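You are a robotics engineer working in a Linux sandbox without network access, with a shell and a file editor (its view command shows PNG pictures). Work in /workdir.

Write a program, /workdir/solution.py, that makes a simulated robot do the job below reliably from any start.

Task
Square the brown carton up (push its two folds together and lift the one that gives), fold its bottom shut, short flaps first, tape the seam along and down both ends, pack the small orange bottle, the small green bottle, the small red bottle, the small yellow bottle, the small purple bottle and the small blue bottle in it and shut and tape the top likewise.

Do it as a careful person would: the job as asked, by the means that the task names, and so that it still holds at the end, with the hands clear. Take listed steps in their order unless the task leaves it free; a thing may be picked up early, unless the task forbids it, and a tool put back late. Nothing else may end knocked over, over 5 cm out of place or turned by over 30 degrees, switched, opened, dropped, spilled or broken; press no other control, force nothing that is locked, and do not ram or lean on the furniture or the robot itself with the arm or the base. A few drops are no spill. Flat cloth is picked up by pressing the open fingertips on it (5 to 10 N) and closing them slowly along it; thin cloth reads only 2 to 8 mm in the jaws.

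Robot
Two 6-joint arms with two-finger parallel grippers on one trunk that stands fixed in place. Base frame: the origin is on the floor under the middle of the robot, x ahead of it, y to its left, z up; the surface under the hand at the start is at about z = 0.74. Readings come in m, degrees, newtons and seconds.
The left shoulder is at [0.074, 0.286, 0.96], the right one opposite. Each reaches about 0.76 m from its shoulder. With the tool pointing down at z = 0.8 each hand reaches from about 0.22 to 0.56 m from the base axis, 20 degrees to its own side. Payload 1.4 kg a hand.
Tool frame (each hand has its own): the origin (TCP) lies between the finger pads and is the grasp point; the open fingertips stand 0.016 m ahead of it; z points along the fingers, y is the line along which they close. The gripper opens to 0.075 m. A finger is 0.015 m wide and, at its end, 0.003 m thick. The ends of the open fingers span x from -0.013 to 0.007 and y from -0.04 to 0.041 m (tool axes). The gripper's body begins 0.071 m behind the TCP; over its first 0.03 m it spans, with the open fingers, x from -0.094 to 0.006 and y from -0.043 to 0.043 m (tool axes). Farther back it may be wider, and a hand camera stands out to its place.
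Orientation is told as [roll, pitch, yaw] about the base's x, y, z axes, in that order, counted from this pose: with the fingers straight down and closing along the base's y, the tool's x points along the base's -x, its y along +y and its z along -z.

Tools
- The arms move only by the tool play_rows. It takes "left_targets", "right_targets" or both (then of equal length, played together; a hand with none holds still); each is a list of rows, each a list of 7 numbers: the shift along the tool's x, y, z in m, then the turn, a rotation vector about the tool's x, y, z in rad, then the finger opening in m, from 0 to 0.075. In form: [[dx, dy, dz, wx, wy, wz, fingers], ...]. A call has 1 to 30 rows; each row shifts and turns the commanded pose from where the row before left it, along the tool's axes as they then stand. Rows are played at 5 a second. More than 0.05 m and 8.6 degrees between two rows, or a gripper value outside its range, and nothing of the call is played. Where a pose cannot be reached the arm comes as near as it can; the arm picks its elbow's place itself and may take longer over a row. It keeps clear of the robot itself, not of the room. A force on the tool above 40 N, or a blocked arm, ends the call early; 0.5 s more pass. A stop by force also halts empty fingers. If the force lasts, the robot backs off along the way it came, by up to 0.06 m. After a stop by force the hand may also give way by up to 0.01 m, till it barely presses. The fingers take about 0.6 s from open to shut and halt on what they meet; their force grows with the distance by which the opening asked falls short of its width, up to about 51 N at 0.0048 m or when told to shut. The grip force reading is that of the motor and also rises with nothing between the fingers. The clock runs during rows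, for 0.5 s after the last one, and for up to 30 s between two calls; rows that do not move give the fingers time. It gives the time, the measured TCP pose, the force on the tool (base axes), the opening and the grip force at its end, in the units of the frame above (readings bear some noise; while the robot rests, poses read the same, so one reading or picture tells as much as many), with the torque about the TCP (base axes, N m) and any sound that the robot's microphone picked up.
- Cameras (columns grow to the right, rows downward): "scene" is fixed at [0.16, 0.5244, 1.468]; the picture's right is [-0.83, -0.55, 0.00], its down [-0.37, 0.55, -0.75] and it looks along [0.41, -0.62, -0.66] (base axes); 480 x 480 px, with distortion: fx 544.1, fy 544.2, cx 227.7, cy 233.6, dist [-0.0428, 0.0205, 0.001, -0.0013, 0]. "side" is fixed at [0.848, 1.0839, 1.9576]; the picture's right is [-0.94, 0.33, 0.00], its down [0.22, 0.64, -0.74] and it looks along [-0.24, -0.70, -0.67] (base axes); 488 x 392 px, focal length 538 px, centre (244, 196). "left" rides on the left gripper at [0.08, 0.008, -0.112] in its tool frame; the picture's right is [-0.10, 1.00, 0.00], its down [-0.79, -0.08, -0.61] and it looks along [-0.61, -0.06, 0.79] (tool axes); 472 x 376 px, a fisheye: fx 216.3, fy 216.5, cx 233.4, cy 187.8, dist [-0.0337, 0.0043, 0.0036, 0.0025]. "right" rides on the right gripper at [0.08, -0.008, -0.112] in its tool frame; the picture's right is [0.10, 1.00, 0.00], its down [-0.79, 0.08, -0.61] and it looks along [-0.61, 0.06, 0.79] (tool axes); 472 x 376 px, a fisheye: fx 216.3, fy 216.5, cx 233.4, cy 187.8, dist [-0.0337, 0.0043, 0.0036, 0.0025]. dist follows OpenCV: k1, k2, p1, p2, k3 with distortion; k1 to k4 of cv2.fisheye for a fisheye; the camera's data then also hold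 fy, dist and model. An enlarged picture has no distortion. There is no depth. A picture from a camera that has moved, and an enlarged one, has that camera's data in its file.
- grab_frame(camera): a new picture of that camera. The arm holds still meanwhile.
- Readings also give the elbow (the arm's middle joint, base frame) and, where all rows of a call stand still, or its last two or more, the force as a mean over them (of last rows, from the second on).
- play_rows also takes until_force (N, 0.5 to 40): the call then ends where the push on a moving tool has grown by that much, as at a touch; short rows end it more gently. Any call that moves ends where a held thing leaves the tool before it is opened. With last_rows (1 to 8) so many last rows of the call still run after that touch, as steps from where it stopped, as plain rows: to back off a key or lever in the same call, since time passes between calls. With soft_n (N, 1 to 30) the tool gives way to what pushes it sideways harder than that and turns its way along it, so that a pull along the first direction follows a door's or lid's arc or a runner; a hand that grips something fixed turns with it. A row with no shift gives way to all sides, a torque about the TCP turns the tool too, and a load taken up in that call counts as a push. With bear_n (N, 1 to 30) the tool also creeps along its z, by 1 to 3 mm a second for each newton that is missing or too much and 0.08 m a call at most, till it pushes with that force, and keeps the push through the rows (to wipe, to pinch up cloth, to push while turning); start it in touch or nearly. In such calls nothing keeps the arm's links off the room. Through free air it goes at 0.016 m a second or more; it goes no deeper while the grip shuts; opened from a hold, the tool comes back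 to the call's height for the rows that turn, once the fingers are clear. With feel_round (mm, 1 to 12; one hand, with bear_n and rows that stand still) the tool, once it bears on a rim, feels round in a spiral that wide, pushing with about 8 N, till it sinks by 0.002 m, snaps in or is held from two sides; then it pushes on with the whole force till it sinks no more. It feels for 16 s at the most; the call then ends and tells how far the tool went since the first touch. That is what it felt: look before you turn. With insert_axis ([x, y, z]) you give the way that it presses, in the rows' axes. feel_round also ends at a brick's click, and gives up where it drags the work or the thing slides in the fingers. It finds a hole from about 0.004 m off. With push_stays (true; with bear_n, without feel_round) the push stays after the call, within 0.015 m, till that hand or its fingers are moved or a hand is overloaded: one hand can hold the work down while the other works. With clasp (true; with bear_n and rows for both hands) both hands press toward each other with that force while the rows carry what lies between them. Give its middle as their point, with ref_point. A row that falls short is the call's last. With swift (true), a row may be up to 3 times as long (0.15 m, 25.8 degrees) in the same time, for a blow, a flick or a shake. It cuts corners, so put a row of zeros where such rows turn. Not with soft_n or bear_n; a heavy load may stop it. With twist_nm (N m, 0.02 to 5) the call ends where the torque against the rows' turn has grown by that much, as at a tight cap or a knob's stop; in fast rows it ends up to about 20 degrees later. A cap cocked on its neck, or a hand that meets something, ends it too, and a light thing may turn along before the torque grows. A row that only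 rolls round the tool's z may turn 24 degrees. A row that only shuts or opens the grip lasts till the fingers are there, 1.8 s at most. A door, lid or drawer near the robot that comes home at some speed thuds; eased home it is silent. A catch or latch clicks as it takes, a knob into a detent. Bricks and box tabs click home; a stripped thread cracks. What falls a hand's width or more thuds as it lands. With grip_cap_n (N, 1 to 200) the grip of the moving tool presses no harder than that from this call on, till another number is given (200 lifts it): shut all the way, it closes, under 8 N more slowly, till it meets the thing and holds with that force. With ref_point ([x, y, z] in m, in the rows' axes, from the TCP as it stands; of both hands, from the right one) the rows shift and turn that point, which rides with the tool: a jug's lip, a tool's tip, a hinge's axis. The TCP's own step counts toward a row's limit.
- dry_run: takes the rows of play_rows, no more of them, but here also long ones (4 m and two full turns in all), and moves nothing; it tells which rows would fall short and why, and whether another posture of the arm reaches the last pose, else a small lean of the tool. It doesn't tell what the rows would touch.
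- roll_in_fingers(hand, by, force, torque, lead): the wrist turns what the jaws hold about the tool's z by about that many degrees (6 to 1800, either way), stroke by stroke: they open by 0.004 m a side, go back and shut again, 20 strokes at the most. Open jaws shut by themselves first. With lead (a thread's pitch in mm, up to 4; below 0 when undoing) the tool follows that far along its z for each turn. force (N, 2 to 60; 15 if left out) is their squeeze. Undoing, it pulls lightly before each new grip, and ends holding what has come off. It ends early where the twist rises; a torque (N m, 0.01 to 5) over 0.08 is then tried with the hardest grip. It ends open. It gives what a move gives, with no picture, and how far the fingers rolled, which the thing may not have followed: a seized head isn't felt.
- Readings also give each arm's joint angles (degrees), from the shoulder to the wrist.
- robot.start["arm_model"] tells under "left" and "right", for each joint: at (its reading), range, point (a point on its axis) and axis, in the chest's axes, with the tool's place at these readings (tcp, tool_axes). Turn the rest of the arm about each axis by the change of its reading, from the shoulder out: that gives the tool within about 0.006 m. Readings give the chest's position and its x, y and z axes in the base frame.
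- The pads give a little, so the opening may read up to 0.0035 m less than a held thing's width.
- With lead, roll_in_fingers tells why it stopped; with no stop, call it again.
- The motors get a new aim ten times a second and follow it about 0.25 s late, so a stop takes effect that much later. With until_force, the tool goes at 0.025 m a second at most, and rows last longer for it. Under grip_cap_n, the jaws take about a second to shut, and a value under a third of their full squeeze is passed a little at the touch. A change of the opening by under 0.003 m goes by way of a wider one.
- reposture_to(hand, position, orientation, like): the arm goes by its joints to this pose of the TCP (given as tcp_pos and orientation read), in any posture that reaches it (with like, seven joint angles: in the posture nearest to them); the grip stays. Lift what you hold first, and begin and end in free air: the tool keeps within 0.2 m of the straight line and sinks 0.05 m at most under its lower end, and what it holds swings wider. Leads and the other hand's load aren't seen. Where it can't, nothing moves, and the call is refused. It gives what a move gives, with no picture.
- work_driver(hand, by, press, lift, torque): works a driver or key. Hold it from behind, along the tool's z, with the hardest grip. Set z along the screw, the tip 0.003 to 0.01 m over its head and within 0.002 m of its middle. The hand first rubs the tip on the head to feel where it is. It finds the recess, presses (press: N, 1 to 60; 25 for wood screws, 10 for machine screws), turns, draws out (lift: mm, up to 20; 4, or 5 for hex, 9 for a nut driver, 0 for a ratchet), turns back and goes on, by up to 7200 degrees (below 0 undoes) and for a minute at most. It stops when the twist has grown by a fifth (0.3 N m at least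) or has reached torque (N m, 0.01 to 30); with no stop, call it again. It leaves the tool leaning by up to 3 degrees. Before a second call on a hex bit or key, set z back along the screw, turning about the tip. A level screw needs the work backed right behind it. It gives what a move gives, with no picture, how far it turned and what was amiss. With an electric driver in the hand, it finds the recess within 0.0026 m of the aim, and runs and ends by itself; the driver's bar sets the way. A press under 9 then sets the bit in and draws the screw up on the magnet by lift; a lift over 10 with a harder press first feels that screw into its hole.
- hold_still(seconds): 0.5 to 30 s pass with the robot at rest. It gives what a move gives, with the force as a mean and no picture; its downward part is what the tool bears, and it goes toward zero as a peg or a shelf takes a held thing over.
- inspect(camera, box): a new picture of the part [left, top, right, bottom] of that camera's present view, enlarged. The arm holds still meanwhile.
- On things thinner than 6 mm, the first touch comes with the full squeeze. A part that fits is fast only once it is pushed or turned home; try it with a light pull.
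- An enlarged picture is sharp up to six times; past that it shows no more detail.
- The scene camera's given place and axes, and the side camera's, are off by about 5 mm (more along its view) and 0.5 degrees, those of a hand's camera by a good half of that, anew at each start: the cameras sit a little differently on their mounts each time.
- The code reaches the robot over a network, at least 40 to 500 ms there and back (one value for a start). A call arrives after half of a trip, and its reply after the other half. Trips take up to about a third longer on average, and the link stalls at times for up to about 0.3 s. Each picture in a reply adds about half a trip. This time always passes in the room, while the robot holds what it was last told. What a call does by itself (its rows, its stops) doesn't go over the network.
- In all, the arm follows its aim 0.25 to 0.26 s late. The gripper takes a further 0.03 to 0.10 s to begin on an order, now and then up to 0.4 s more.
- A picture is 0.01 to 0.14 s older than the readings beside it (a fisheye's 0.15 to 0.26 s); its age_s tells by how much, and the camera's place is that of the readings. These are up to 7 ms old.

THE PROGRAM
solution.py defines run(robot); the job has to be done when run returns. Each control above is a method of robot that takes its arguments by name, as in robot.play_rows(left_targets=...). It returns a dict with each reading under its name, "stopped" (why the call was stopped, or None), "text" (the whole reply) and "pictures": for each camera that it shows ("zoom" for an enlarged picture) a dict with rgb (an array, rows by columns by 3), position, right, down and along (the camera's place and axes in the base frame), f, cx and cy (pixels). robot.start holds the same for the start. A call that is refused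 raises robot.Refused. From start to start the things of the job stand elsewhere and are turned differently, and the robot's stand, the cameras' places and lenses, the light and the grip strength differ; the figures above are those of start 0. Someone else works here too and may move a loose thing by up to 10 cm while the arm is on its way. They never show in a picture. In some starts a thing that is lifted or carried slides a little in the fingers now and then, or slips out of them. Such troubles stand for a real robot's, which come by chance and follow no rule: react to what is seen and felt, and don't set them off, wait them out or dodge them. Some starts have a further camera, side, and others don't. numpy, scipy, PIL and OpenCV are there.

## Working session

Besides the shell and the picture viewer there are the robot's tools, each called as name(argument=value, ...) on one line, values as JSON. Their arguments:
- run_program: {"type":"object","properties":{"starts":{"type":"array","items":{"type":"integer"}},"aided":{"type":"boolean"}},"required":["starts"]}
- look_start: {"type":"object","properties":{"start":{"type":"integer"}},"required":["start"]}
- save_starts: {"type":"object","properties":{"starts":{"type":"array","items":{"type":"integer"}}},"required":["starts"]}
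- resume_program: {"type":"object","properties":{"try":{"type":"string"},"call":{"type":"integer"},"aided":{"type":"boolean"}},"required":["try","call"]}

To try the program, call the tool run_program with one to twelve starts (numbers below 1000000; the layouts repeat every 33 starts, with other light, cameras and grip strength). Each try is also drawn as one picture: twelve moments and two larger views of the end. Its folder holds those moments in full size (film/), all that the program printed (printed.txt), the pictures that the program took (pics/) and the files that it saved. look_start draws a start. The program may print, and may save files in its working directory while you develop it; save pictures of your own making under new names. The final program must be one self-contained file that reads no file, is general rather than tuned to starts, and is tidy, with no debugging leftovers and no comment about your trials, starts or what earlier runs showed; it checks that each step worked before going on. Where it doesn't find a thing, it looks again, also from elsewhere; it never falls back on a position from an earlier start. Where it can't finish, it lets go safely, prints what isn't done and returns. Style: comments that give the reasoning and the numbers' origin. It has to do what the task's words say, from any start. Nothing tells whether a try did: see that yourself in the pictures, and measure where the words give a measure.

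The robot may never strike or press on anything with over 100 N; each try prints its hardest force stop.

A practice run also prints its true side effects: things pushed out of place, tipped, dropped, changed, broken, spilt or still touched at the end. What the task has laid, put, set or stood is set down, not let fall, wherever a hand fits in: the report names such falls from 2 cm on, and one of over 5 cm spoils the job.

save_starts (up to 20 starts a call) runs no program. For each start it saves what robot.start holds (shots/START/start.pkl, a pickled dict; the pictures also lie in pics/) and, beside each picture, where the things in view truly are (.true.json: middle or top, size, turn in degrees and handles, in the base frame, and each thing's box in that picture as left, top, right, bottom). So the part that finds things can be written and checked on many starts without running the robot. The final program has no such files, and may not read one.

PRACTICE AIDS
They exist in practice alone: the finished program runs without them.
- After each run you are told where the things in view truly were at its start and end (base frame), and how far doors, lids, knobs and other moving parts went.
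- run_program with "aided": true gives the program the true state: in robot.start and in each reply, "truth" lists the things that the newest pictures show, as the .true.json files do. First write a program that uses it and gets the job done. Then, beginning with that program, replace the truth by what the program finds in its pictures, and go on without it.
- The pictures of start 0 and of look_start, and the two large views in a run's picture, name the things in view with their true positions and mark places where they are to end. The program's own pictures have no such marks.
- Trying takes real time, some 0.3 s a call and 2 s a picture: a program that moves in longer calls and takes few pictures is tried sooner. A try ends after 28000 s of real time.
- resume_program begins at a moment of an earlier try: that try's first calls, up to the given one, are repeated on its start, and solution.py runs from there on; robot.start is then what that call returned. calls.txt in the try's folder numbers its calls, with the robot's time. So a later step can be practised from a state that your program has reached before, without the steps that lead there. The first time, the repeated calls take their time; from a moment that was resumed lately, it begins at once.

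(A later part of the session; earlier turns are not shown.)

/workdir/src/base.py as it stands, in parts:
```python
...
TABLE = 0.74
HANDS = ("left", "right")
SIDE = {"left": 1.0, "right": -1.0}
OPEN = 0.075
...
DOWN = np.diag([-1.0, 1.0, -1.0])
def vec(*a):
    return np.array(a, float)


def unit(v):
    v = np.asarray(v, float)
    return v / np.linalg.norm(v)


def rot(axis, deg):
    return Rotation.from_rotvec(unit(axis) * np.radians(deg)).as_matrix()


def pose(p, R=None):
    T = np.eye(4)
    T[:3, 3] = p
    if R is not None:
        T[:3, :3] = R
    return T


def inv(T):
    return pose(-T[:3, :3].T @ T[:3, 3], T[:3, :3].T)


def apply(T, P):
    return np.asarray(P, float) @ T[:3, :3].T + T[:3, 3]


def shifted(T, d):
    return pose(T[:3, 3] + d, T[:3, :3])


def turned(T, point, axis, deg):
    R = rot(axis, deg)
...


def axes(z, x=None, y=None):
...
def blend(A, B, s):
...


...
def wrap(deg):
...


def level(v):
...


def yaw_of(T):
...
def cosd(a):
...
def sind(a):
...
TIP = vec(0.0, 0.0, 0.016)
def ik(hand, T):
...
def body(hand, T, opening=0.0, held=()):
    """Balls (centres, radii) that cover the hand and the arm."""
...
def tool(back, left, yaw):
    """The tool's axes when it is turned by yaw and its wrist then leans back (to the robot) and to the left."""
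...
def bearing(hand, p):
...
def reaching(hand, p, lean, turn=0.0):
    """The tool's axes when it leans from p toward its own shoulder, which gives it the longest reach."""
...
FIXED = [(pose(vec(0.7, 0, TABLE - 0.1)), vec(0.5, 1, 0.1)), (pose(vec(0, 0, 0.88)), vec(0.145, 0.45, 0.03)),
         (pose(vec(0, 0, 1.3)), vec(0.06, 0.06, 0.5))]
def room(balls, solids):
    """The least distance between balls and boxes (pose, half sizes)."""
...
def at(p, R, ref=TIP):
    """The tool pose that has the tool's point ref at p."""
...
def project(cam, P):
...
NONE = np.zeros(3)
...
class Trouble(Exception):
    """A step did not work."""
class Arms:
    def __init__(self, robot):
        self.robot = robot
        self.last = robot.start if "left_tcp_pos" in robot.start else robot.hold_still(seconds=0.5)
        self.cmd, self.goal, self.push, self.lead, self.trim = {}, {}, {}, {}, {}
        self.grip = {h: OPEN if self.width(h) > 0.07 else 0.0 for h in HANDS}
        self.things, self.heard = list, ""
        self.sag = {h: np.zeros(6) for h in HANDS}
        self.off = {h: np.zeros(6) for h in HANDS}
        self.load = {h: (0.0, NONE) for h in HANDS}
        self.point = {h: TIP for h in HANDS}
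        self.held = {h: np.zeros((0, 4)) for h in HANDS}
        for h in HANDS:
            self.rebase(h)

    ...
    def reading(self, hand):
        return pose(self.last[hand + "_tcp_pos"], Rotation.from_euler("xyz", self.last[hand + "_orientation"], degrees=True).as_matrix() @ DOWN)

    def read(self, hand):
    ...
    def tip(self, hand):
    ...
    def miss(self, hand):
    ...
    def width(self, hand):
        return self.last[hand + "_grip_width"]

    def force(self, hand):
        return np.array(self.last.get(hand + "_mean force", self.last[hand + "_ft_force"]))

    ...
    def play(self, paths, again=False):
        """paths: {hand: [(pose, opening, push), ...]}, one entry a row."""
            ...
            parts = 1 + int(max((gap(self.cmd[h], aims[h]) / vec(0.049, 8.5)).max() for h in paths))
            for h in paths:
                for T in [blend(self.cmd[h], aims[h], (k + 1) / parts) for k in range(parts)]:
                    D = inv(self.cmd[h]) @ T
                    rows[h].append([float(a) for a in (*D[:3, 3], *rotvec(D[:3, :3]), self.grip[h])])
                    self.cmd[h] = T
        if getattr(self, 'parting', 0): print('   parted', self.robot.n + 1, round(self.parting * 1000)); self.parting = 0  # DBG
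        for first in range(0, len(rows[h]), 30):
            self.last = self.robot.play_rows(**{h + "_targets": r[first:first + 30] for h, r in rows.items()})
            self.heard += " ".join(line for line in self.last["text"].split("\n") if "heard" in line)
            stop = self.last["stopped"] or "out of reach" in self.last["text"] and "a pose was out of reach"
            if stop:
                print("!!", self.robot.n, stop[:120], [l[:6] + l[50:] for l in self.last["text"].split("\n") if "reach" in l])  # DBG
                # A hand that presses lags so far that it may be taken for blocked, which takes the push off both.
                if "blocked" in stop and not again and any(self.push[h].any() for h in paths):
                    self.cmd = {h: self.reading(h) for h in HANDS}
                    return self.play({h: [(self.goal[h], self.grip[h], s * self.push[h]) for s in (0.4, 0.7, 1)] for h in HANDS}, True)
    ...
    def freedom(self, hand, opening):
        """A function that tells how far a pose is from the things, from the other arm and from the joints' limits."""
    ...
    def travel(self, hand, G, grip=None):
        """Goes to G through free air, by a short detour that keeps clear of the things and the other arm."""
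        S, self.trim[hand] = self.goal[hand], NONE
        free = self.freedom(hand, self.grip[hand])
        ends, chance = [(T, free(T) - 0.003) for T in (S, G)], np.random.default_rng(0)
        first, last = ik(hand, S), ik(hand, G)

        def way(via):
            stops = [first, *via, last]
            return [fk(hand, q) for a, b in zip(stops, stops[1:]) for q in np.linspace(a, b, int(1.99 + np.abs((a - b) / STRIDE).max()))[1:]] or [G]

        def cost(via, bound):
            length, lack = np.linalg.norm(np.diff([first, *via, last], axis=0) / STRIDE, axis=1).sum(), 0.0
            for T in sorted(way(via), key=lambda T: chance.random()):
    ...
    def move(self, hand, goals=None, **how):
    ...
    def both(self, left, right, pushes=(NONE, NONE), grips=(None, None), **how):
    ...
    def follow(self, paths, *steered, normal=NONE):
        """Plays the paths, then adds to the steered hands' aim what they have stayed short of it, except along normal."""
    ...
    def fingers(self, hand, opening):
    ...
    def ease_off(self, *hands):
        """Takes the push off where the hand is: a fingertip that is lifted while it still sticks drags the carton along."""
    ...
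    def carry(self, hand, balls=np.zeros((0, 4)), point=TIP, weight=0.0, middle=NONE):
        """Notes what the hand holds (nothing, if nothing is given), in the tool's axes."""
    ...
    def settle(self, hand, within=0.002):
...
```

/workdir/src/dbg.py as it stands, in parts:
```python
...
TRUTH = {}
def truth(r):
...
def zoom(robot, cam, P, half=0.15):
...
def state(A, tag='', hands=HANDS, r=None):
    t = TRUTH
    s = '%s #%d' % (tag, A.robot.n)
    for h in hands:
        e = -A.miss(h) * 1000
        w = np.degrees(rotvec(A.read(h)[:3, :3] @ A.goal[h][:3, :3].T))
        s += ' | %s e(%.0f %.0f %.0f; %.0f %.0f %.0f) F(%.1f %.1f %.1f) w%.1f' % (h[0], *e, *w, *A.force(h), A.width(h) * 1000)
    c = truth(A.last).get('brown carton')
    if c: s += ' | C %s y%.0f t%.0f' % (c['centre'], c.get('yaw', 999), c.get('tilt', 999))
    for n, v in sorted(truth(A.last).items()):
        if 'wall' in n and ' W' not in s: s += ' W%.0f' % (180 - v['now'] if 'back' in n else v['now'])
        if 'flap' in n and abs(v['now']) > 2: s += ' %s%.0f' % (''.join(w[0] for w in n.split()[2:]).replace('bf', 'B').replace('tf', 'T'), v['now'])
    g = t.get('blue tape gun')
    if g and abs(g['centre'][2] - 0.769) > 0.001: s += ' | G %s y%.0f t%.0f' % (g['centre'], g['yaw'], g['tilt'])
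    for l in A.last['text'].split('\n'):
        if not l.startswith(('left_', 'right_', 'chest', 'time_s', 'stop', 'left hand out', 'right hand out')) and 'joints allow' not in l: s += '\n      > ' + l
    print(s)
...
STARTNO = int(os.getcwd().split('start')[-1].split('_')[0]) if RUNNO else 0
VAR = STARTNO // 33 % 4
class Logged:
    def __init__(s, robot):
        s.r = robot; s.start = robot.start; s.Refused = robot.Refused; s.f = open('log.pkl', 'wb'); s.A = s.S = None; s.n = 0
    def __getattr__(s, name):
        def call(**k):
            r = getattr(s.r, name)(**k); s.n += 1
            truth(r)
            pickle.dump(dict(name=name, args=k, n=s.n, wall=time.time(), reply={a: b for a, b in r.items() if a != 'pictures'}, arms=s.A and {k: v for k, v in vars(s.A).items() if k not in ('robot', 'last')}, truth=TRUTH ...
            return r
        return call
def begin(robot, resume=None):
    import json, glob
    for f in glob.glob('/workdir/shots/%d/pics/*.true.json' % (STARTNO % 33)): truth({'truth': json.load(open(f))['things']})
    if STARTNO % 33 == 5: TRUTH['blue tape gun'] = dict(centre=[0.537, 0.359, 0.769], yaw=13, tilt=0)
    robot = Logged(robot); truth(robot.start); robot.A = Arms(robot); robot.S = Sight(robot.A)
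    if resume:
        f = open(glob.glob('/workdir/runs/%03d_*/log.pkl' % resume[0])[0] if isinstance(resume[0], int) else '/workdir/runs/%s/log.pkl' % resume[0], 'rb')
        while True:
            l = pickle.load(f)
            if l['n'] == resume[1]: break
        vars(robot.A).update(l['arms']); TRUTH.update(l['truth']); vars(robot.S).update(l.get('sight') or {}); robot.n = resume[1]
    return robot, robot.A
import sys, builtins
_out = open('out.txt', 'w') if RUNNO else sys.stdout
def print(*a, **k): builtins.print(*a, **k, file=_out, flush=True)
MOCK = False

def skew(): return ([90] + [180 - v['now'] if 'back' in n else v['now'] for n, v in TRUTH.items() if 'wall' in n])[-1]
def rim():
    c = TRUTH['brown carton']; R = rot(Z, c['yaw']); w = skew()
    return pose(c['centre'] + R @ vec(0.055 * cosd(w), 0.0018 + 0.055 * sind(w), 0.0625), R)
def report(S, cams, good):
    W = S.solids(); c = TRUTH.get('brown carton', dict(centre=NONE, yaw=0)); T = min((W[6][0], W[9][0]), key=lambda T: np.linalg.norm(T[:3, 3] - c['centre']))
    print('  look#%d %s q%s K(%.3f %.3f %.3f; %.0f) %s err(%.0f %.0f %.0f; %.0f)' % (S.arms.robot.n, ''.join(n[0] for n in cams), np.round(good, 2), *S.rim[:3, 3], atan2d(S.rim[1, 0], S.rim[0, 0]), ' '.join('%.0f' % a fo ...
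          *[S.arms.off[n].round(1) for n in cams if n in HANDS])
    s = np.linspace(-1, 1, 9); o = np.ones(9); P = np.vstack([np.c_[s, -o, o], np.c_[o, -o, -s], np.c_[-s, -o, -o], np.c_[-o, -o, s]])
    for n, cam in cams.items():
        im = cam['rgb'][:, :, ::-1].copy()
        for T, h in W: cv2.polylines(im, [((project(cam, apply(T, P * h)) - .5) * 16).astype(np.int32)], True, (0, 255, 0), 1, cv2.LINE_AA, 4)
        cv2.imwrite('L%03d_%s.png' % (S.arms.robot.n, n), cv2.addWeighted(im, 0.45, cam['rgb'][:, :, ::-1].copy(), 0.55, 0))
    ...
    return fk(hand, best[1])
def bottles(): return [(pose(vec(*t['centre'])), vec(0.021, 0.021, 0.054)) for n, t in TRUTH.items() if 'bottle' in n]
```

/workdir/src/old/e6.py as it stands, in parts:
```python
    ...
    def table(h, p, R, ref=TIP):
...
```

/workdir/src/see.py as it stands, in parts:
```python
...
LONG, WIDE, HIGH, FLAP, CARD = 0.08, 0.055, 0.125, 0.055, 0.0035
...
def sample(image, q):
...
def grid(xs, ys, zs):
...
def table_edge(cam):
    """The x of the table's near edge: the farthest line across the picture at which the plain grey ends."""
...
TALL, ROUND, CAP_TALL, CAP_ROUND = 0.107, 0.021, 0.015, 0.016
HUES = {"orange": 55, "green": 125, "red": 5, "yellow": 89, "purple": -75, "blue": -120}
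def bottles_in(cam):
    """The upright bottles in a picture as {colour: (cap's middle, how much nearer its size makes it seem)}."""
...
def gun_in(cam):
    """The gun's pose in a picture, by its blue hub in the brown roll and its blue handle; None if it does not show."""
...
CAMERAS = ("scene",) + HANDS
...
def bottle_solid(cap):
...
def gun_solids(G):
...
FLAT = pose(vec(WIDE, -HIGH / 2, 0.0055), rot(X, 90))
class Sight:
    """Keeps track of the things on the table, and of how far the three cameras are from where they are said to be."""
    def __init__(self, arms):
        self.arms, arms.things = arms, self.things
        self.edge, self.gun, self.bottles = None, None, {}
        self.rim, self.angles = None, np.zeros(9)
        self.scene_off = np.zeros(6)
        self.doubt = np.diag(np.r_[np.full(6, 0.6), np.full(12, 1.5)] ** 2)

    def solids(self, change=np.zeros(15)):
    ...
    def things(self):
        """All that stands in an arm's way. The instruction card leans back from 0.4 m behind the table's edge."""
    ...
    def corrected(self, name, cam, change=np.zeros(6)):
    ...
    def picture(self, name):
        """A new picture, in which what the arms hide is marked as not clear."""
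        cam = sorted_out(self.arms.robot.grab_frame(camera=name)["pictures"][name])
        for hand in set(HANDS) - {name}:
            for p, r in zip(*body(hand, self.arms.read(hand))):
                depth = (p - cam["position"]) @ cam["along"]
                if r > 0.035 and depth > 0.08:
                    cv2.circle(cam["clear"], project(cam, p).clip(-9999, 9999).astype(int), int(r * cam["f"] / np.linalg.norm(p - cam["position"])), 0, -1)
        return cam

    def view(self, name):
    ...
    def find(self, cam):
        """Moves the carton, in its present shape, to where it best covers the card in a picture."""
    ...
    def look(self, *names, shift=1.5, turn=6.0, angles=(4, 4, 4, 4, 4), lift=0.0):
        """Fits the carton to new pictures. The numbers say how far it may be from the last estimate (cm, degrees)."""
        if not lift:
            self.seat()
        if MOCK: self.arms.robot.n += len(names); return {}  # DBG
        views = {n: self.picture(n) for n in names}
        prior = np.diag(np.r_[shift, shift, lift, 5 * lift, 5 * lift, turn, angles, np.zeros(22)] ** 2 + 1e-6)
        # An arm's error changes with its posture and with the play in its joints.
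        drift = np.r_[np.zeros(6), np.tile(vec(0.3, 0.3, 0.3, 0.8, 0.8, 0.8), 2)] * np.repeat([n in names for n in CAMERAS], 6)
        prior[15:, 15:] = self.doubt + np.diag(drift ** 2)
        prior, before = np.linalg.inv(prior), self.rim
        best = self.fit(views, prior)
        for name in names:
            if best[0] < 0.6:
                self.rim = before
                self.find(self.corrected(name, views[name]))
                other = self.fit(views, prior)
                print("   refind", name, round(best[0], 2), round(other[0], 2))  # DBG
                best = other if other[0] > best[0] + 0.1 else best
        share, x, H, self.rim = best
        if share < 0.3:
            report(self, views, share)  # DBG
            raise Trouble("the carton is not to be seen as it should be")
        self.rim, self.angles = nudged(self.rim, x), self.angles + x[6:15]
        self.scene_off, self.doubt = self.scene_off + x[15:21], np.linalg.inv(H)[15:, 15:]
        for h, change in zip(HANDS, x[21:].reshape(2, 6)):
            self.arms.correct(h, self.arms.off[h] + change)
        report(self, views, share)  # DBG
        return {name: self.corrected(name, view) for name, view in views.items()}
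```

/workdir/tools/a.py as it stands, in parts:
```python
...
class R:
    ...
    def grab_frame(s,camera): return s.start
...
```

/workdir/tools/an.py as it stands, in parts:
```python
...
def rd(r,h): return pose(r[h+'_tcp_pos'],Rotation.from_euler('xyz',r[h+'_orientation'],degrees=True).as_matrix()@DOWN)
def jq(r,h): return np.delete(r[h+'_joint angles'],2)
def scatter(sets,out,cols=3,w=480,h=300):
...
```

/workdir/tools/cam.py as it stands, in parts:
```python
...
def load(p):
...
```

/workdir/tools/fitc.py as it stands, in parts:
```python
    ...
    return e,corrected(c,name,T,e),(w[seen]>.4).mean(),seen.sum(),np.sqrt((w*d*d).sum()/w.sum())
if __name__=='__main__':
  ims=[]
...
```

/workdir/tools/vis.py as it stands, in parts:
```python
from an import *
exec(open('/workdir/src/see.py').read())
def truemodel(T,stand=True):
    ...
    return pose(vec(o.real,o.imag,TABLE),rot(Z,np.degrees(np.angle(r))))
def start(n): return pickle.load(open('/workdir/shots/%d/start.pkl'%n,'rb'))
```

View /workdir/v/lay.png

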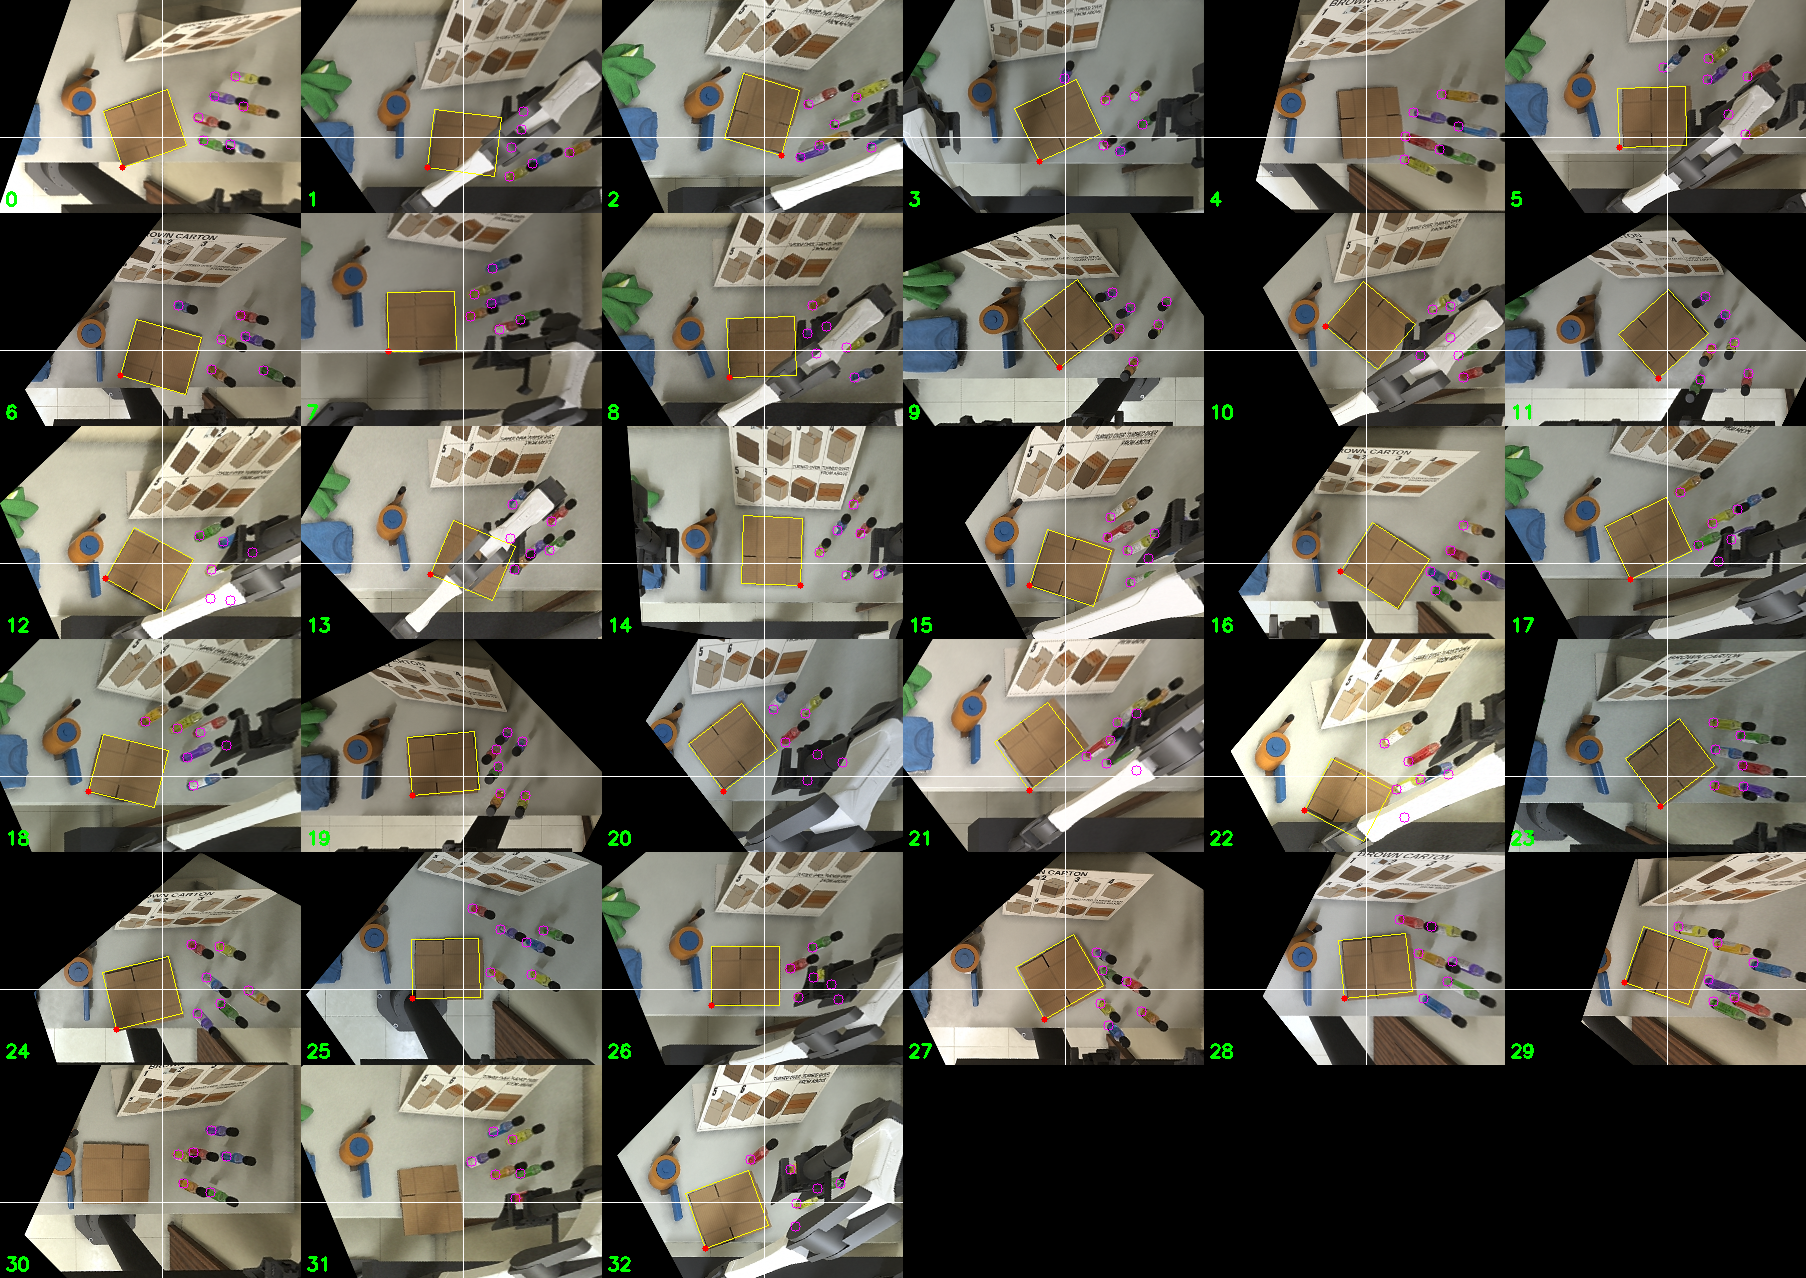

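```bash
cd /workdir; cat > src/job1.py <<'E'


def check(ok, otherwise):
    if not ok:
        raise Trouble(otherwise)


def reach(hand, p):
    return np.hypot(p[0] - 0.06, p[1] - 0.3 * SIDE[hand])


def aimed(hand, p, lean, turn=0.0):
    return at(p, reaching(hand, p, lean, turn))


def backed(T, by):
    return T @ pose(-by * Z)


# At rest the hands are out of the scene camera's sight, which always stands to the left, and the right one overlooks the bottles.
REST = {"left": aimed("left", vec(0.16, 0.55, 0.98), 15), "right": aimed("right", vec(0.29, -0.38, 0.98), 12, 25)}


def rest(A, *hands):
    for hand in hands:
        A.travel(hand, REST[hand], OPEN)


def lookouts(A, S, hand, ys):
    """Yields the cameras to look with: the scene camera, then the hand's from above the table at each y."""
    yield "scene"
    for y in ys:
        A.travel(hand, at(vec(min(S.edge + 0.1, 0.42), y, 0.95), tool(25, 0, 40 * (y - 0.3 * SIDE[hand]))), OPEN)
        yield hand


def flat(S):
    """Where the flat carton lies: on the table under the middle of its lower long wall, x toward the farther fold."""
    return S.rim @ inv(FLAT)


def find_flat(A, S):
    for name in lookouts(A, S, "left", (0.15, 0.0)):
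        S.rim, S.angles = pose(TABLE * Z, rot(Z, -90)) @ FLAT, np.r_[2, np.zeros(8)]
        S.find(S.view(name))
        try:
            cam = S.look(name, angles=np.zeros(5))[name]
        except Trouble:
            continue
        # The outline is the same half a turn on. The dark slots between the upper flaps lie 0.11 m from one fold only.
        slots = [grid(x + np.linspace(-0.01, 0.01, 21), np.outer((-1, 1), np.linspace(0.07, 0.108, 8)).ravel(), 0.009) for x in (0.028, 0.082)]
        here, there = (sample(cam["light"], project(cam, apply(flat(S), P)).reshape(21, -1, 2)).mean(1) for P in slots)
        if np.median(there) - there.min() > np.median(here) - here.min():
            S.rim = turned(S.rim, apply(flat(S), WIDE * X), Z, 180)
        return
    raise Trouble("the carton is not to be seen")


def find_gun(A, S):
    for name in lookouts(A, S, "left", (0.33, 0.45, 0.2)):
        S.gun = gun_in(S.view(name))
        if S.gun is not None:
            return
    raise Trouble("the tape gun is not to be seen")


def spot_bottles(S, name):
    """Notes the bottles that a new picture shows standing on the table."""
    cam, seen = S.view(name), {}
    others = S.solids() + gun_solids(S.gun)
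    for colour, (cap, size) in bottles_in(cam).items():
        foot = vec(*cap[:2], TABLE + 0.01)
        if colour not in S.packed and S.edge - 0.05 < cap[0] < S.edge + 0.45 and room((foot[None], 0), others) > 0:
            seen[colour] = cap, size
            S.bottles[colour] = cap
    spotted(S, name, cam, seen)  # DBG
    # The cap's size tells its distance from the hand better than the arm's reading does.
    return {colour: cam["position"] + (cap - cam["position"]) / size for colour, (cap, size) in seen.items()}


def find_bottles(A, S, wanted):
    for name in lookouts(A, S, "right", (-0.22, -0.36, -0.08)):
        wanted = set(wanted) - set(spot_bottles(S, name))
        if not wanted:
            return
    raise Trouble("the %s bottle is not to be seen standing" % min(wanted))


def survey(A, S):
    rest(A, *HANDS)
    S.edge = table_edge(S.view("scene"))
    find_flat(A, S)
    find_gun(A, S)
    find_bottles(A, S, HUES)


def work_place(S):
    """The rim's level pose while the carton stands: well on the table, and where both wrists keep 15 degrees from their limits."""
    return pose(vec(np.interp(S.edge, (0.25, 0.35, 0.4), (0.39, 0.44, 0.475)), np.interp(S.edge, (0.35, 0.4), (0.03, -0.02)), 0), rot(Z, -155))


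def pressing(hand, p):
    """A fingertip on p, as upright as the reach allows."""
    return aimed(hand, p, np.interp(reach(hand, p), (0.42, 0.62), (10, 35)))


def drags(S):
    """The ways on which the flat carton's middle is dragged to lie before the robot, bottom flaps toward it, 50 degrees at a time."""
    start, beside = flat(S) @ pose(WIDE * X), S.gun[1, 3] - 0.085
    end, turn = vec(max(0.46, S.edge + 0.15), np.clip(beside - 0.14, -0.015, 0.075), TABLE), wrap(-88 - yaw_of(start))
    if abs(turn) < 10 and np.abs(end - start[:3, 3]).max() < 0.022:
        return []
    way, count = [], 1 + int(abs(turn) / 50)
    for s in np.linspace(0, 1, 12 * count + 1):
        M = pose(start[:3, 3] + s * (end - start[:3, 3]), rot(Z, yaw_of(start) + s * turn))
        # Its corners swing out as it turns, and have to pass the gun.
        over = apply(M, grid((-0.135, 0.135), (-0.118, 0.118), 0))[:, 1].max() - beside
        way.append(shifted(M, -np.clip(over, 0, 0.2 * min(s, 1 - s)) * Y))
    return [way[12 * k:12 * k + 13] for k in range(count)]


def dragging(hand, way):
    spot = way[len(way) // 2][1, :3] * SIDE[hand] * 0.085 + 0.01 * Z
    return [pressing(hand, apply(M, spot)) for M in way]


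def lay_ready(A, S):
    for _ in range(6):
        if not drags(S):
            return
        for hand in HANDS:
            A.travel(hand, shifted(dragging(hand, drags(S)[0])[0], 0.05 * Z), 0)
        S.look(*HANDS, angles=np.zeros(5))
        for way in drags(S)[:1]:
            poses = {hand: dragging(hand, way) for hand in HANDS}
            A.both(*(shifted(poses[hand][0], 0.02 * Z) for hand in HANDS), speed=0.08)
            A.both(*(poses[hand][0] for hand in HANDS), (-5 * Z, -5 * Z), speed=0.04)
            # The pads grip the card twice as well as the card grips the table, which holds back with half the push.
            A.play({hand: [(b, 0, 2.5 * unit(apply(b, TIP) - apply(a, TIP) + 1e-6) - 5 * Z) for a, b in zip(p, p[1:])] for hand, p in poses.items()})
            state(A, "dragged")  # DBG
            A.ease_off(*HANDS)
            A.both(*(shifted(A.goal[hand], 0.06 * Z) for hand in HANDS), speed=0.08)
            S.rim = way[-1] @ inv(way[0]) @ S.rim
            S.look(*CAMERAS, shift=2.5, turn=12, angles=np.zeros(5))
    raise Trouble("the flat carton does not come along")


# The point of the tool that goes to the middle of a bottle's cap: the fingertips then reach just past the cap.
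CAP_GRIP = vec(0, 0, 0.009)


def cap_grip(A, cap, leans):
    """The roomiest grip on a cap, as upright and as straight from the shoulder as may be."""
    free = A.freedom("right", 0.06)
    grips = [at(cap, reaching("right", cap, lean, turn), CAP_GRIP) for lean in leans for turn in (0, 20, -20, 45, -45)]
    return max(grips, key=lambda T: min(0.02, *((free(U) * vec(1, 1, 1, 0.3)).min() for U in (T, hover(T), shifted(T, 0.02 * Z)))))


def hover(T):
    return shifted(backed(T, 0.05), 0.015 * Z)


def take_bottle(A, S, colour, leans):
    """Grips a bottle by its cap and lifts it. Returns the tool's pose as seen from the bottle's foot."""
    for _ in range(4):
        if colour not in S.bottles:
            find_bottles(A, S, [colour])
        guess = S.bottles.pop(colour)
        T = cap_grip(A, guess, leans)
        S.bottles[colour] = guess
        A.travel("right", hover(T), 0.065)
        cap = spot_bottles(S, "right").get(colour)
        if cap is None:
            del S.bottles[colour]
        elif np.linalg.norm(cap - guess) < 0.035:
            T = shifted(T, cap - guess)
            A.move("right", backed(T, 0.035), speed=0.08)
            A.settle("right")
            A.move("right", T, speed=0.05)
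            A.settle("right", 0.003)
            hold = inv(pose(cap - (TALL - CAP_TALL / 2) * Z)) @ A.read("right")
            if 0.024 < A.fingers("right", 0) < 0.045 or MOCK:
                state(A, "gripped " + colour, ["right"]); S.view("right")  # DBG
                # The closing fingers have drawn the bottle to their middle.
                hold = hold @ pose(inv(hold)[1, 3] * Y)
                del S.bottles[colour]
                A.carry("right", np.c_[apply(inv(hold), grid(0, 0, (0.02, 0.045, 0.07))), np.full(3, 0.024)], weight=1.0, middle=apply(inv(hold), 0.045 * Z))
                A.move("right", shifted(T, 0.025 * Z), speed=0.06)
                return hold
            A.fingers("right", 0.065)
            A.move("right", hover(T))
    raise Trouble("the %s bottle could not be gripped" % colour)


def set_bottle(A, T, opening):
    A.move("right", T, push=-3.5 * Z, speed=0.03)
    state(A, "down", ["right"])  # DBG
    A.carry("right")
    A.ease_off("right")
    A.fingers("right", opening)


def busy(S):
    """Balls that cover what the carton and the right hand sweep below the height of the caps."""
    ways, W = drags(S), work_place(S)
    last = ways[-1][-1] if ways else flat(S) @ pose(WIDE * X)
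    sheet = grid(np.linspace(-0.135, 0.135, 8), np.linspace(-0.118, 0.118, 7), 0.05)
    points = np.vstack([apply(M, sheet) for M in sum(ways, [last])] + [apply(last, grid(np.linspace(0.05, 0.25, 6), np.linspace(-0.19, -0.07, 4), 0.05))])
    balls = [(points, np.zeros(len(points))), (apply(W, [vec(0, 0.05, TABLE)]), [0.15])]
    balls += [body("right", T) for way in ways for T in dragging("right", way)[::3]]
    return [np.concatenate(part) for part in zip(*balls)]


def make_room(A, S):
    """Stands those bottles aside that are in the way, or too far off to be gripped from above."""
    swept = busy(S)

    def spare(cap):
        return min(room(swept, [bottle_solid(cap)]), 0.565 - reach("right", cap))

    for _ in range(9):
        amiss = [colour for colour, cap in S.bottles.items() if spare(cap) < 0.022]
        if not amiss:
            return
        colour = min(amiss, key=lambda c: reach("right", S.bottles[c]))
        origin = S.bottles[colour]
        hold = take_bottle(A, S, colour, (20, 30, 40, 50, 60))
        free = A.freedom("right", 0.06)

        def holding(foot):
            return pose(foot, rot(Z, bearing("right", foot) - bearing("right", origin))) @ hold

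        def merit(foot):
            apart = min(np.linalg.norm(level(cap - foot)) for cap in S.bottles.values())
            least = min(spare(foot) - 0.015, apart - 0.055, 0.025)
            return (min(least, (free(shifted(holding(foot), 0.025 * Z)) * vec(1, 1, 1, 0.5)).min()) if least > 0 else least - 1) - 0.02 * np.linalg.norm(foot - origin)

        foot = max(grid(S.edge + np.arange(0.05, 0.33, 0.015), np.arange(-0.42, -0.05, 0.015), TABLE), key=merit)
        print("   spot", colour, origin.round(3), foot.round(3), round(merit(foot), 3))  # DBG
        A.travel("right", shifted(holding(foot), 0.025 * Z))
        A.settle("right", 0.004)
        set_bottle(A, holding(foot), 0.065)
        A.move("right", hover(A.goal["right"]), speed=0.08)
        S.bottles[colour] = foot + (TALL - CAP_TALL / 2) * Z
        check(colour in spot_bottles(S, "right"), "the %s bottle does not stand where it was put" % colour)
    raise Trouble("there is no room for the bottles")


def raise_flap(A, S):
    """Bends the upper long bottom flap up, to have a handle on the flat carton."""
    # That flap overhangs the short one under it by 4 mm, so a fingertip that stands on the table catches it alone.
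    def scoop(p):
        return at(p, flat(S)[:3, :3] @ rot(X, 35) @ rot(Y, -22) @ DOWN, TIP - 0.02 * Y)

    def places(z):
        return scoop(apply(flat(S), vec(0.115, -0.133, z))), aimed("right", apply(flat(S), vec(0.135, 0.035, 0.01 + z)), 30)

    for hand, T, opening in zip(HANDS, places(0.04), (0.04, 0)):
        A.travel(hand, T, opening)
    S.look(*HANDS, angles=np.zeros(5))
    away = flat(S)[:3, 1]
    A.both(*places(0.02), speed=0.06)
    A.settle("left", 0.003)
    A.both(*places(0), (-3 * Z, -6 * Z), speed=0.04)
    state(A, "planted")  # DBG
    # A leaning finger jams when it is pushed along the table, so the carton is brought to the finger.
    A.move("right", shifted(A.goal["right"], -0.03 * away), push=-4 * Z - 3 * away, speed=0.03)
    A.both(scoop(A.tip("left")), shifted(A.goal["right"], -A.miss("right")), (3 * away, -13 * Z - away), speed=0.03)
    state(A, "in"); S.view("left")  # DBG
    hinge = A.tip("left") + FLAP * away
    for angles in np.arange(3, 109, 3).reshape(4, -1):
        out, up = (np.outer(sind(a), Z) - np.outer(cosd(a), away) for a in (angles, angles + 90))
        A.play({"left": [(scoop(hinge + FLAP * o + 0.006 * sind(a) * Z), 0.04, 3 * u * min(1, a / 25) - 4 * o * cosd(a)) for a, o, u in zip(angles, out, up)]})
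        state(A, "arc", ["left"])  # DBG
    A.both([scoop(hinge + 0.06 * (sind(a) * Z - cosd(a) * away)) for a in (80, 55)] + [scoop(hinge + 0.06 * Z - 0.08 * away)], None, speed=0.08)
    A.ease_off("right")
    A.move("right", shifted(A.goal["right"], 0.07 * Z), speed=0.08)
    S.rim = shifted(S.rim, ((hinge - S.rim[:3, 3]) @ away) * away)
    S.angles[3] = -50
    S.look(*HANDS, angles=(0, 0, 0, 15, 0))


def flap_grip(angle):
    """The right hand's grip on the raised flap of the flat carton, seen from the middle of that flap's crease."""
    return pose(0.045 * X, rot(X, angle)) @ at(vec(0, CARD / 2, 0.028), rot(Y, 30) @ axes(-Z, x=X))


def crease(square, side):
    """The middle of a long flap's crease, seen from the rim."""
    return pose(side * WIDE * vec(cosd(square), sind(square), 0))


def pinch(A, hand, T):
    """Goes along the fingers to T and grips a flap."""
    A.move(hand, backed(T, 0.04), speed=0.08)
    A.settle(hand, 0.003)
    A.move(hand, T, speed=0.06)
    A.settle(hand, 0.003)
    check(0.001 < A.fingers(hand, 0) < 0.005, "the %s hand has missed the flap" % hand)
    state(A, "pinched", [hand])  # DBG


def square_up(A, S):
    rest(A, "left")
    A.travel("right", backed(S.rim @ crease(2, 1) @ flap_grip(S.angles[3]), 0.06), 0.04)
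    S.look("scene", "right", angles=(0, 0, 0, 8, 0))
    pinch(A, "right", S.rim @ crease(2, 1) @ flap_grip(S.angles[3]))
    start, raised, W, poses = flat(S) @ pose(WIDE * X), S.angles[3], work_place(S), []
    for s in np.linspace(0, 1, 12):
        middle = start[:3, 3] + s * (W[:3, 3] + vec(0, 0.04, 0) - start[:3, 3])
        middle[2] = TABLE + 0.015 + (HIGH / 2 + FLAP) * sind(90 * s)
        S.rim = pose(middle, rot(Z, yaw_of(start) + s * wrap(-165 - yaw_of(start))) @ rot(X, 90 - 90 * s)) @ pose(HIGH / 2 * Z)
        poses.append(S.rim @ crease(2, 1) @ flap_grip(raised))
    A.move("right", poses, speed=0.1, spin=25)
    S.rim = shifted(S.rim, -0.01 * Z)
    A.move("right", shifted(poses[-1], -0.01 * Z), speed=0.04)
    A.settle("right")
    state(A, "stood", ["right"])  # DBG
    # Between the short flaps a strip of the other long flap, 0.05 m wide, now stands free.
    other = at(vec(0.052, -CARD / 2, 0.033), rot(Y, 28) @ axes(-Z, x=X))
    A.travel("left", backed(S.rim @ crease(2, -1) @ other, 0.06), 0.04)
    S.look("scene", "left", angles=(1, 0, 0, 5, 0), lift=0.8)
    pinch(A, "left", S.rim @ crease(2, -1) @ other)
    rim, end = S.rim, shifted(W, (TABLE + HIGH + FLAP + 0.005) * Z)
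    grips = {hand: inv(rim @ crease(2, -SIDE[hand])) @ A.goal[hand] for hand in HANDS}

    def draw(squares, rims, force):
        A.follow({hand: [(K @ crease(a, -SIDE[hand]) @ grips[hand], 0, -SIDE[hand] * force * min(1, a / 15) * K[:3, :3] @ vec(-sind(a), cosd(a), 0))
                         for a, K in zip(squares, rims)] for hand in HANDS})
        state(A, "drawn")  # DBG

    for squares in np.linspace(4, 135, 36).reshape(3, -1):
        draw(squares, [blend(rim, end, min(a / 90, 1)) for a in squares], 5)
    zoom(A.robot, "scene", rim[:3, 3], 0.2)  # DBG
    A.robot.hold_still(seconds=20)
    draw(np.linspace(130, 90, 10), [end] * 10, 0)
    S.rim, S.angles[0] = end, 90
    A.both(*(shifted(A.goal[hand], -0.005 * Z) for hand in HANDS), (-Z, -Z), speed=0.03)
    A.fingers("left", 0.04)
    A.move("left", backed(A.goal["left"], 0.06))
    S.look("scene", "left")
    A.travel("left", shifted(A.goal["left"], 0.15 * Y))
    hinge = S.rim @ crease(S.angles[0], 1)
    T = A.goal["right"]
    A.move("right", [turned(T, hinge[:3, 3], hinge[:3, 0], a) for a in np.linspace(0, 15 - raised, 10)], push=-3 * Z)
    state(A, "straight", ["right"])  # DBG
    A.move("right", turned(T, hinge[:3, 3], hinge[:3, 0], -raised))
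    A.fingers("right", 0.05)
    A.move("right", backed(A.goal["right"], 0.06))
    S.angles[3] = 0
    S.look("scene", "right")
    state(A, "square", [])  # DBG


STEPS = [survey, make_room, lay_ready, raise_flap, square_up]
E
python3 - <<'E'
import re
s=open('/workdir/src/base.py').read()
s=s.replace('''        S, self.trim[hand] = self.goal[hand], NONE
        free = self.freedom(hand, self.grip[hand])
''','''        S, self.trim[hand] = self.goal[hand], NONE
        self.grip[hand] = min(self.grip[hand], OPEN if grip is None else grip)
        free = self.freedom(hand, self.grip[hand])
''')
open('/workdir/src/base.py','w').write(s)
s=open('/workdir/src/see.py').read()
s=s.replace("self.edge, self.gun, self.bottles = None, None, {}","self.edge, self.gun, self.bottles, self.packed = None, None, {}, []")
s=s.replace("        if MOCK: self.arms.robot.n += len(names); return {}  # DBG","        if MOCK and self.gun is not None: self.arms.robot.n += len(names); return {}  # DBG")
open('/workdir/src/see.py','w').write(s)
s=open('/workdir/src/dbg.py').read()
a=s.index('class Logged'); b=s.index('import sys, builtins')
s=s[:a]+'''class Logged:
    def __init__(s, robot):
        s.r = robot; s.start = robot.start; s.Refused = robot.Refused; s.f = open('log.pkl', 'wb'); s.A = s.S = None; s.n = 0; s.stage = None
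    def __getattr__(s, name):
        def call(**k):
            r = getattr(s.r, name)(**k); s.n += 1
            truth(r)
            pickle.dump(dict(name=name, args=k, n=s.n, wall=time.time(), stage=s.stage, reply={a: b for a, b in r.items() if a != 'pictures'}, arms=s.A and {k: v for k, v in vars(s.A).items() if k not in ('robot', 'last', 'things')}, truth=TRUTH, sight=s.S and {k: v for k, v in vars(s.S).items() if k not in ('arms', 'views')}), s.f); s.f.flush()
            return r
        return call
def begin(robot):
    import json, glob
    for f in glob.glob('/workdir/shots/%d/pics/*.true.json' % (STARTNO % 33)): truth({'truth': json.load(open(f))['things']})
    robot = Logged(robot); truth(robot.start); robot.A = Arms(robot); robot.S = Sight(robot.A); first = None
    if robot.start['time_s'] > 0:
        for p in sorted(glob.glob('/workdir/runs/*_start%d/marks.pkl' % STARTNO)):
            for l in pickle.load(open(p, 'rb')):
                if abs(l['time'] - robot.start['time_s']) < 0.5 and np.abs(np.subtract(l['pos'], robot.start['left_tcp_pos'] + robot.start['right_tcp_pos'])).max() < 0.001:
                    vars(robot.A).update(l['arms']); TRUTH.update(l['truth']); vars(robot.S).update(l['sight']); robot.n = l['n']; first = l['stage']
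        assert first, 'no mark'
    return robot, robot.A, robot.S, first
MARKS = []
def mark(A, stage):
    import copy
    r = A.robot; A.last = r.hold_still(seconds=0.5)
    MARKS.append(copy.deepcopy(dict(n=r.n, stage=stage, time=A.last['time_s'], pos=list(A.last['left_tcp_pos']) + list(A.last['right_tcp_pos']), truth=TRUTH,
        arms={k: v for k, v in vars(A).items() if k not in ('robot', 'last', 'things')}, sight={k: v for k, v in vars(r.S).items() if k != 'arms'})))
    pickle.dump(MARKS, open('marks.pkl', 'wb')); print('== %s @%d t=%.0f' % (stage, r.n, A.last['time_s']))
def spotted(S, name, cam, seen):
    print('  spot#%d %s' % (S.arms.robot.n, name), *['%s(%.0f %.0f; %.2f)' % (c[0], *(p - TRUTH['small %s bottle' % c]['centre'])[:2] * 1000, s) for c, (p, s) in seen.items() if 'small %s bottle' % c in TRUTH])
'''+s[b:]
s=s.replace("""    for n, cam in cams.items():
        im = cam""","""    for n, cam in cams.items():
        cam = S.corrected(n, cam); im = cam""")
s=s[:s.index('def bottles():')]
open('/workdir/src/dbg.py','w').write(s)
E
cat > src/devrun.py <<'E'


def run(robot):
    robot, A, S, first = begin(robot)
    names = ['%d%s' % (i, s.__name__) for i, s in enumerate(STEPS)]
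    try:
        for name, step in list(zip(names, STEPS))[names.index(first) if first else 0:]:
            mark(A, name); step(A, S)
        mark(A, '%d%s' % (len(STEPS), NEXT))
    except Exception as t:
        import traceback; print('TROUBLE', t if isinstance(t, Trouble) else traceback.format_exc()); state(A, 'end')
        if not MOCK: zoom(robot, 'scene', vec(0.42, 0.03, 0.82), 0.22); robot.grab_frame(camera='left'); robot.grab_frame(camera='right')
NEXT = 'shut'
E
cat > tools/mock.py <<'E'
"""kinematic stand-in for smoke tests: mock.py start [start...]"""
import sys,pickle,runpy,json,glob,io,contextlib,time
from an import *
class Robot:
    class Refused(Exception): pass
    def __init__(s,n):
        s.start=pickle.load(open('/workdir/shots/%d/start.pkl'%(n%33),'rb')); s.T={h:rd(s.start,h) for h in HANDS}; s.w={h:.075 for h in HANDS}; s.t=0; s.n=0; s.S=None
    def reply(s):
        s.n+=1; r=dict(time_s=s.t,stopped=None,text='',pictures=s.start['pictures'])
        for h in HANDS:
            r.update({h+'_tcp_pos':s.T[h][:3,3],h+'_orientation':Rotation.from_matrix(s.T[h][:3,:3]@DOWN).as_euler('xyz',degrees=True),h+'_ft_force':[0,0,0],h+'_moment':[0,0,0],h+'_grip_width':s.w[h],h+'_grip_force':0,h+'_joint angles':np.insert(ik(h,s.T[h]),2,0)})
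        return r
    def play_rows(s,**k):
        hs=[h for h in HANDS if h+'_targets' in k]; n=len(k[hs[0]+'_targets']); assert 1<=n<=30; worst=np.ones(3)
        th=[] if s.S is None or s.S.rim is None else s.S.things()[:-12]
        for i in range(n):
            for h in hs:
                r=np.array(k[h+'_targets'][i]); assert np.linalg.norm(r[:3])<=.05 and np.degrees(np.linalg.norm(r[3:6]))<=8.6 and 0<=r[6]<=.075,r
                s.T[h]=s.T[h]@pose(r[:3],Rotation.from_rotvec(r[3:6]).as_matrix()); s.w[h]=r[6]
            if i%2 and i<n-1: continue
            B=[body(h,s.T[h],s.w[h]) for h in HANDS]
            worst=np.minimum(worst,(apart(*B),min(room(b,FIXED[1:]) for b in B),min(room(B[HANDS.index(h)],th) if not len(s.S.arms.held[h]) and n>1 else 1 for h in hs) if th else 1))
        if (worst<(.008,.015,.003)).any(): print('   call %d after %s: arms, plate, things'%(s.S.arms.robot.n+1,vars(s).get('tag')),(worst*1000).round())
        s.t+=n*.2+.8; return s.reply()
    def __getattr__(s,name):
        def f(**k):
            r=s.reply(); r['pictures']=dict(r['pictures'],zoom=r['pictures']['scene']); return r
        return f
if __name__=='__main__':
    for n in map(int,sys.argv[1:]):
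        g={}; exec(compile(open('/workdir/solution.py').read(),'solution.py','exec'),g); g['STARTNO']=n; g['VAR']=n//33%4; g['state']=lambda A,tag='',*a,**k:setattr(r,'tag',tag); g['MOCK']=True; Ar=g['Arms']; Ar.read=(lambda f: lambda s,h: s.goal[h] if h in s.goal else f(s,h))(Ar.read)
        os.chdir('/tmp'); r=Robot(n); T=things(n); t0=time.time()
        g['check']=g['report']=g['spotted']=lambda *a:None
        def spot(S,name):
            r.S=S
            if not S.bottles and not S.packed: S.bottles={c:vec(*T['small %s bottle'%c]['centre'][:2],.8395) if 'small %s bottle'%c in T else vec(.45,-.45,.8395) for c in g['HUES']}
            return dict(S.bottles)
        def gun(cam):
            if r.S is not None: return r.S.gun
            t=T.get('blue tape gun',dict(centre=[0.537,0.359,0.769],yaw=13)); return pose(t['centre'],rot(Z,t['yaw']))
        g['spot_bottles']=spot; g['gun_in']=gun; g['mark']=lambda A,name:setattr(r,'tag',name)
        g['run'](r); print('mock',n,'ok %.0f s %d calls, cpu %.0f'%(r.t,r.n,time.time()-t0))
E
tools/mk base.py see.py dbg.py job1.py devrun.py; cd tools; python3 mock.py 0 3 7 22
```

```text
   call 9 after 1make_room: arms, plate, things [474. 117.   3.]
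   spot green [ 0.388 -0.162  0.84 ] [ 0.454 -0.225  0.74 ] 0.018
   spot red [ 0.478 -0.145  0.84 ] [ 0.439 -0.315  0.74 ] 0.017
   spot yellow [ 0.643 -0.293  0.84 ] [ 0.589 -0.285  0.74 ] 0.019
   parted 41 10
   parted 60 24
   parted 62 30
   parted 63 17
   parted 64 26
   parted 65 35
   parted 66 43
mock 0 ok 192 s 88 calls, cpu 24
   call 9 after 1make_room: arms, plate, things [499.  90.   2.]
   spot blue [ 0.345 -0.218  0.84 ] [ 0.357 -0.24   0.74 ] 0.019
   call 20 after down: arms, plate, things [465. 100.   2.]
   spot red [ 0.367 -0.152  0.84 ] [ 0.447 -0.225  0.74 ] 0.018
   spot orange [ 0.549 -0.158  0.84 ] [ 0.567 -0.195  0.74 ] 0.019
   call 42 after down: arms, plate, things [454.  86.   1.]
   spot purple [0.635 0.003 0.84 ] [ 0.522 -0.345  0.74 ] 0.013
   call 48 after down: arms, plate, things [540. 121.   0.]
   parted 52 6
   parted 71 24
   parted 73 30
   parted 74 17
   parted 75 26
   parted 76 35
   parted 77 43
mock 3 ok 207 s 99 calls, cpu 21
   spot red [ 0.485 -0.144  0.84 ] [ 0.46 -0.27  0.74] 0.018
   spot green [ 0.524 -0.229  0.84 ] [ 0.55 -0.27  0.74] 0.019
   call 31 after down: arms, plate, things [447.  79.   2.]
   spot orange [ 0.537 -0.028  0.84 ] [ 0.535 -0.345  0.74 ] 0.014
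   spot purple [ 0.587 -0.113  0.84 ] [ 0.445 -0.345  0.74 ] 0.015
   call 53 after down: arms, plate, things [469.  87.   2.]
   spot yellow [ 0.625 -0.043  0.84 ] [ 0.565 -0.42   0.74 ] 0.013
   call 64 after down: arms, plate, things [511.  81.   3.]
   spot blue [ 0.728 -0.116  0.84 ] [ 0.475 -0.42   0.74 ] 0.013
   parted 92 24
   parted 94 22
   parted 95 22
   parted 96 26
   parted 97 28
   parted 98 43
mock 7 ok 262 s 120 calls, cpu 30
   call 9 after 1make_room: arms, plate, things [410.  24.  -0.]
   spot green [ 0.238 -0.151  0.84 ] [ 0.289 -0.24   0.74 ] 0.018
   spot blue [ 0.388 -0.215  0.84 ] [ 0.394 -0.24   0.74 ] 0.019
   call 31 after down: arms, plate, things [437.  88.   0.]
   spot yellow [ 0.347 -0.119  0.84 ] [ 0.469 -0.255  0.74 ] 0.017
   spot red [ 0.458 -0.169  0.84 ] [ 0.529 -0.195  0.74 ] 0.018
   call 53 after down: arms, plate, things [461.  94.   3.]
   spot orange [ 0.533 -0.07   0.84 ] [ 0.544 -0.27   0.74 ] 0.017
   parted 70 2
   parted 81 24
   parted 83 30
   parted 84 17
   parted 85 26
   parted 86 35
   parted 87 43
mock 22 ok 231 s 109 calls, cpu 24
```

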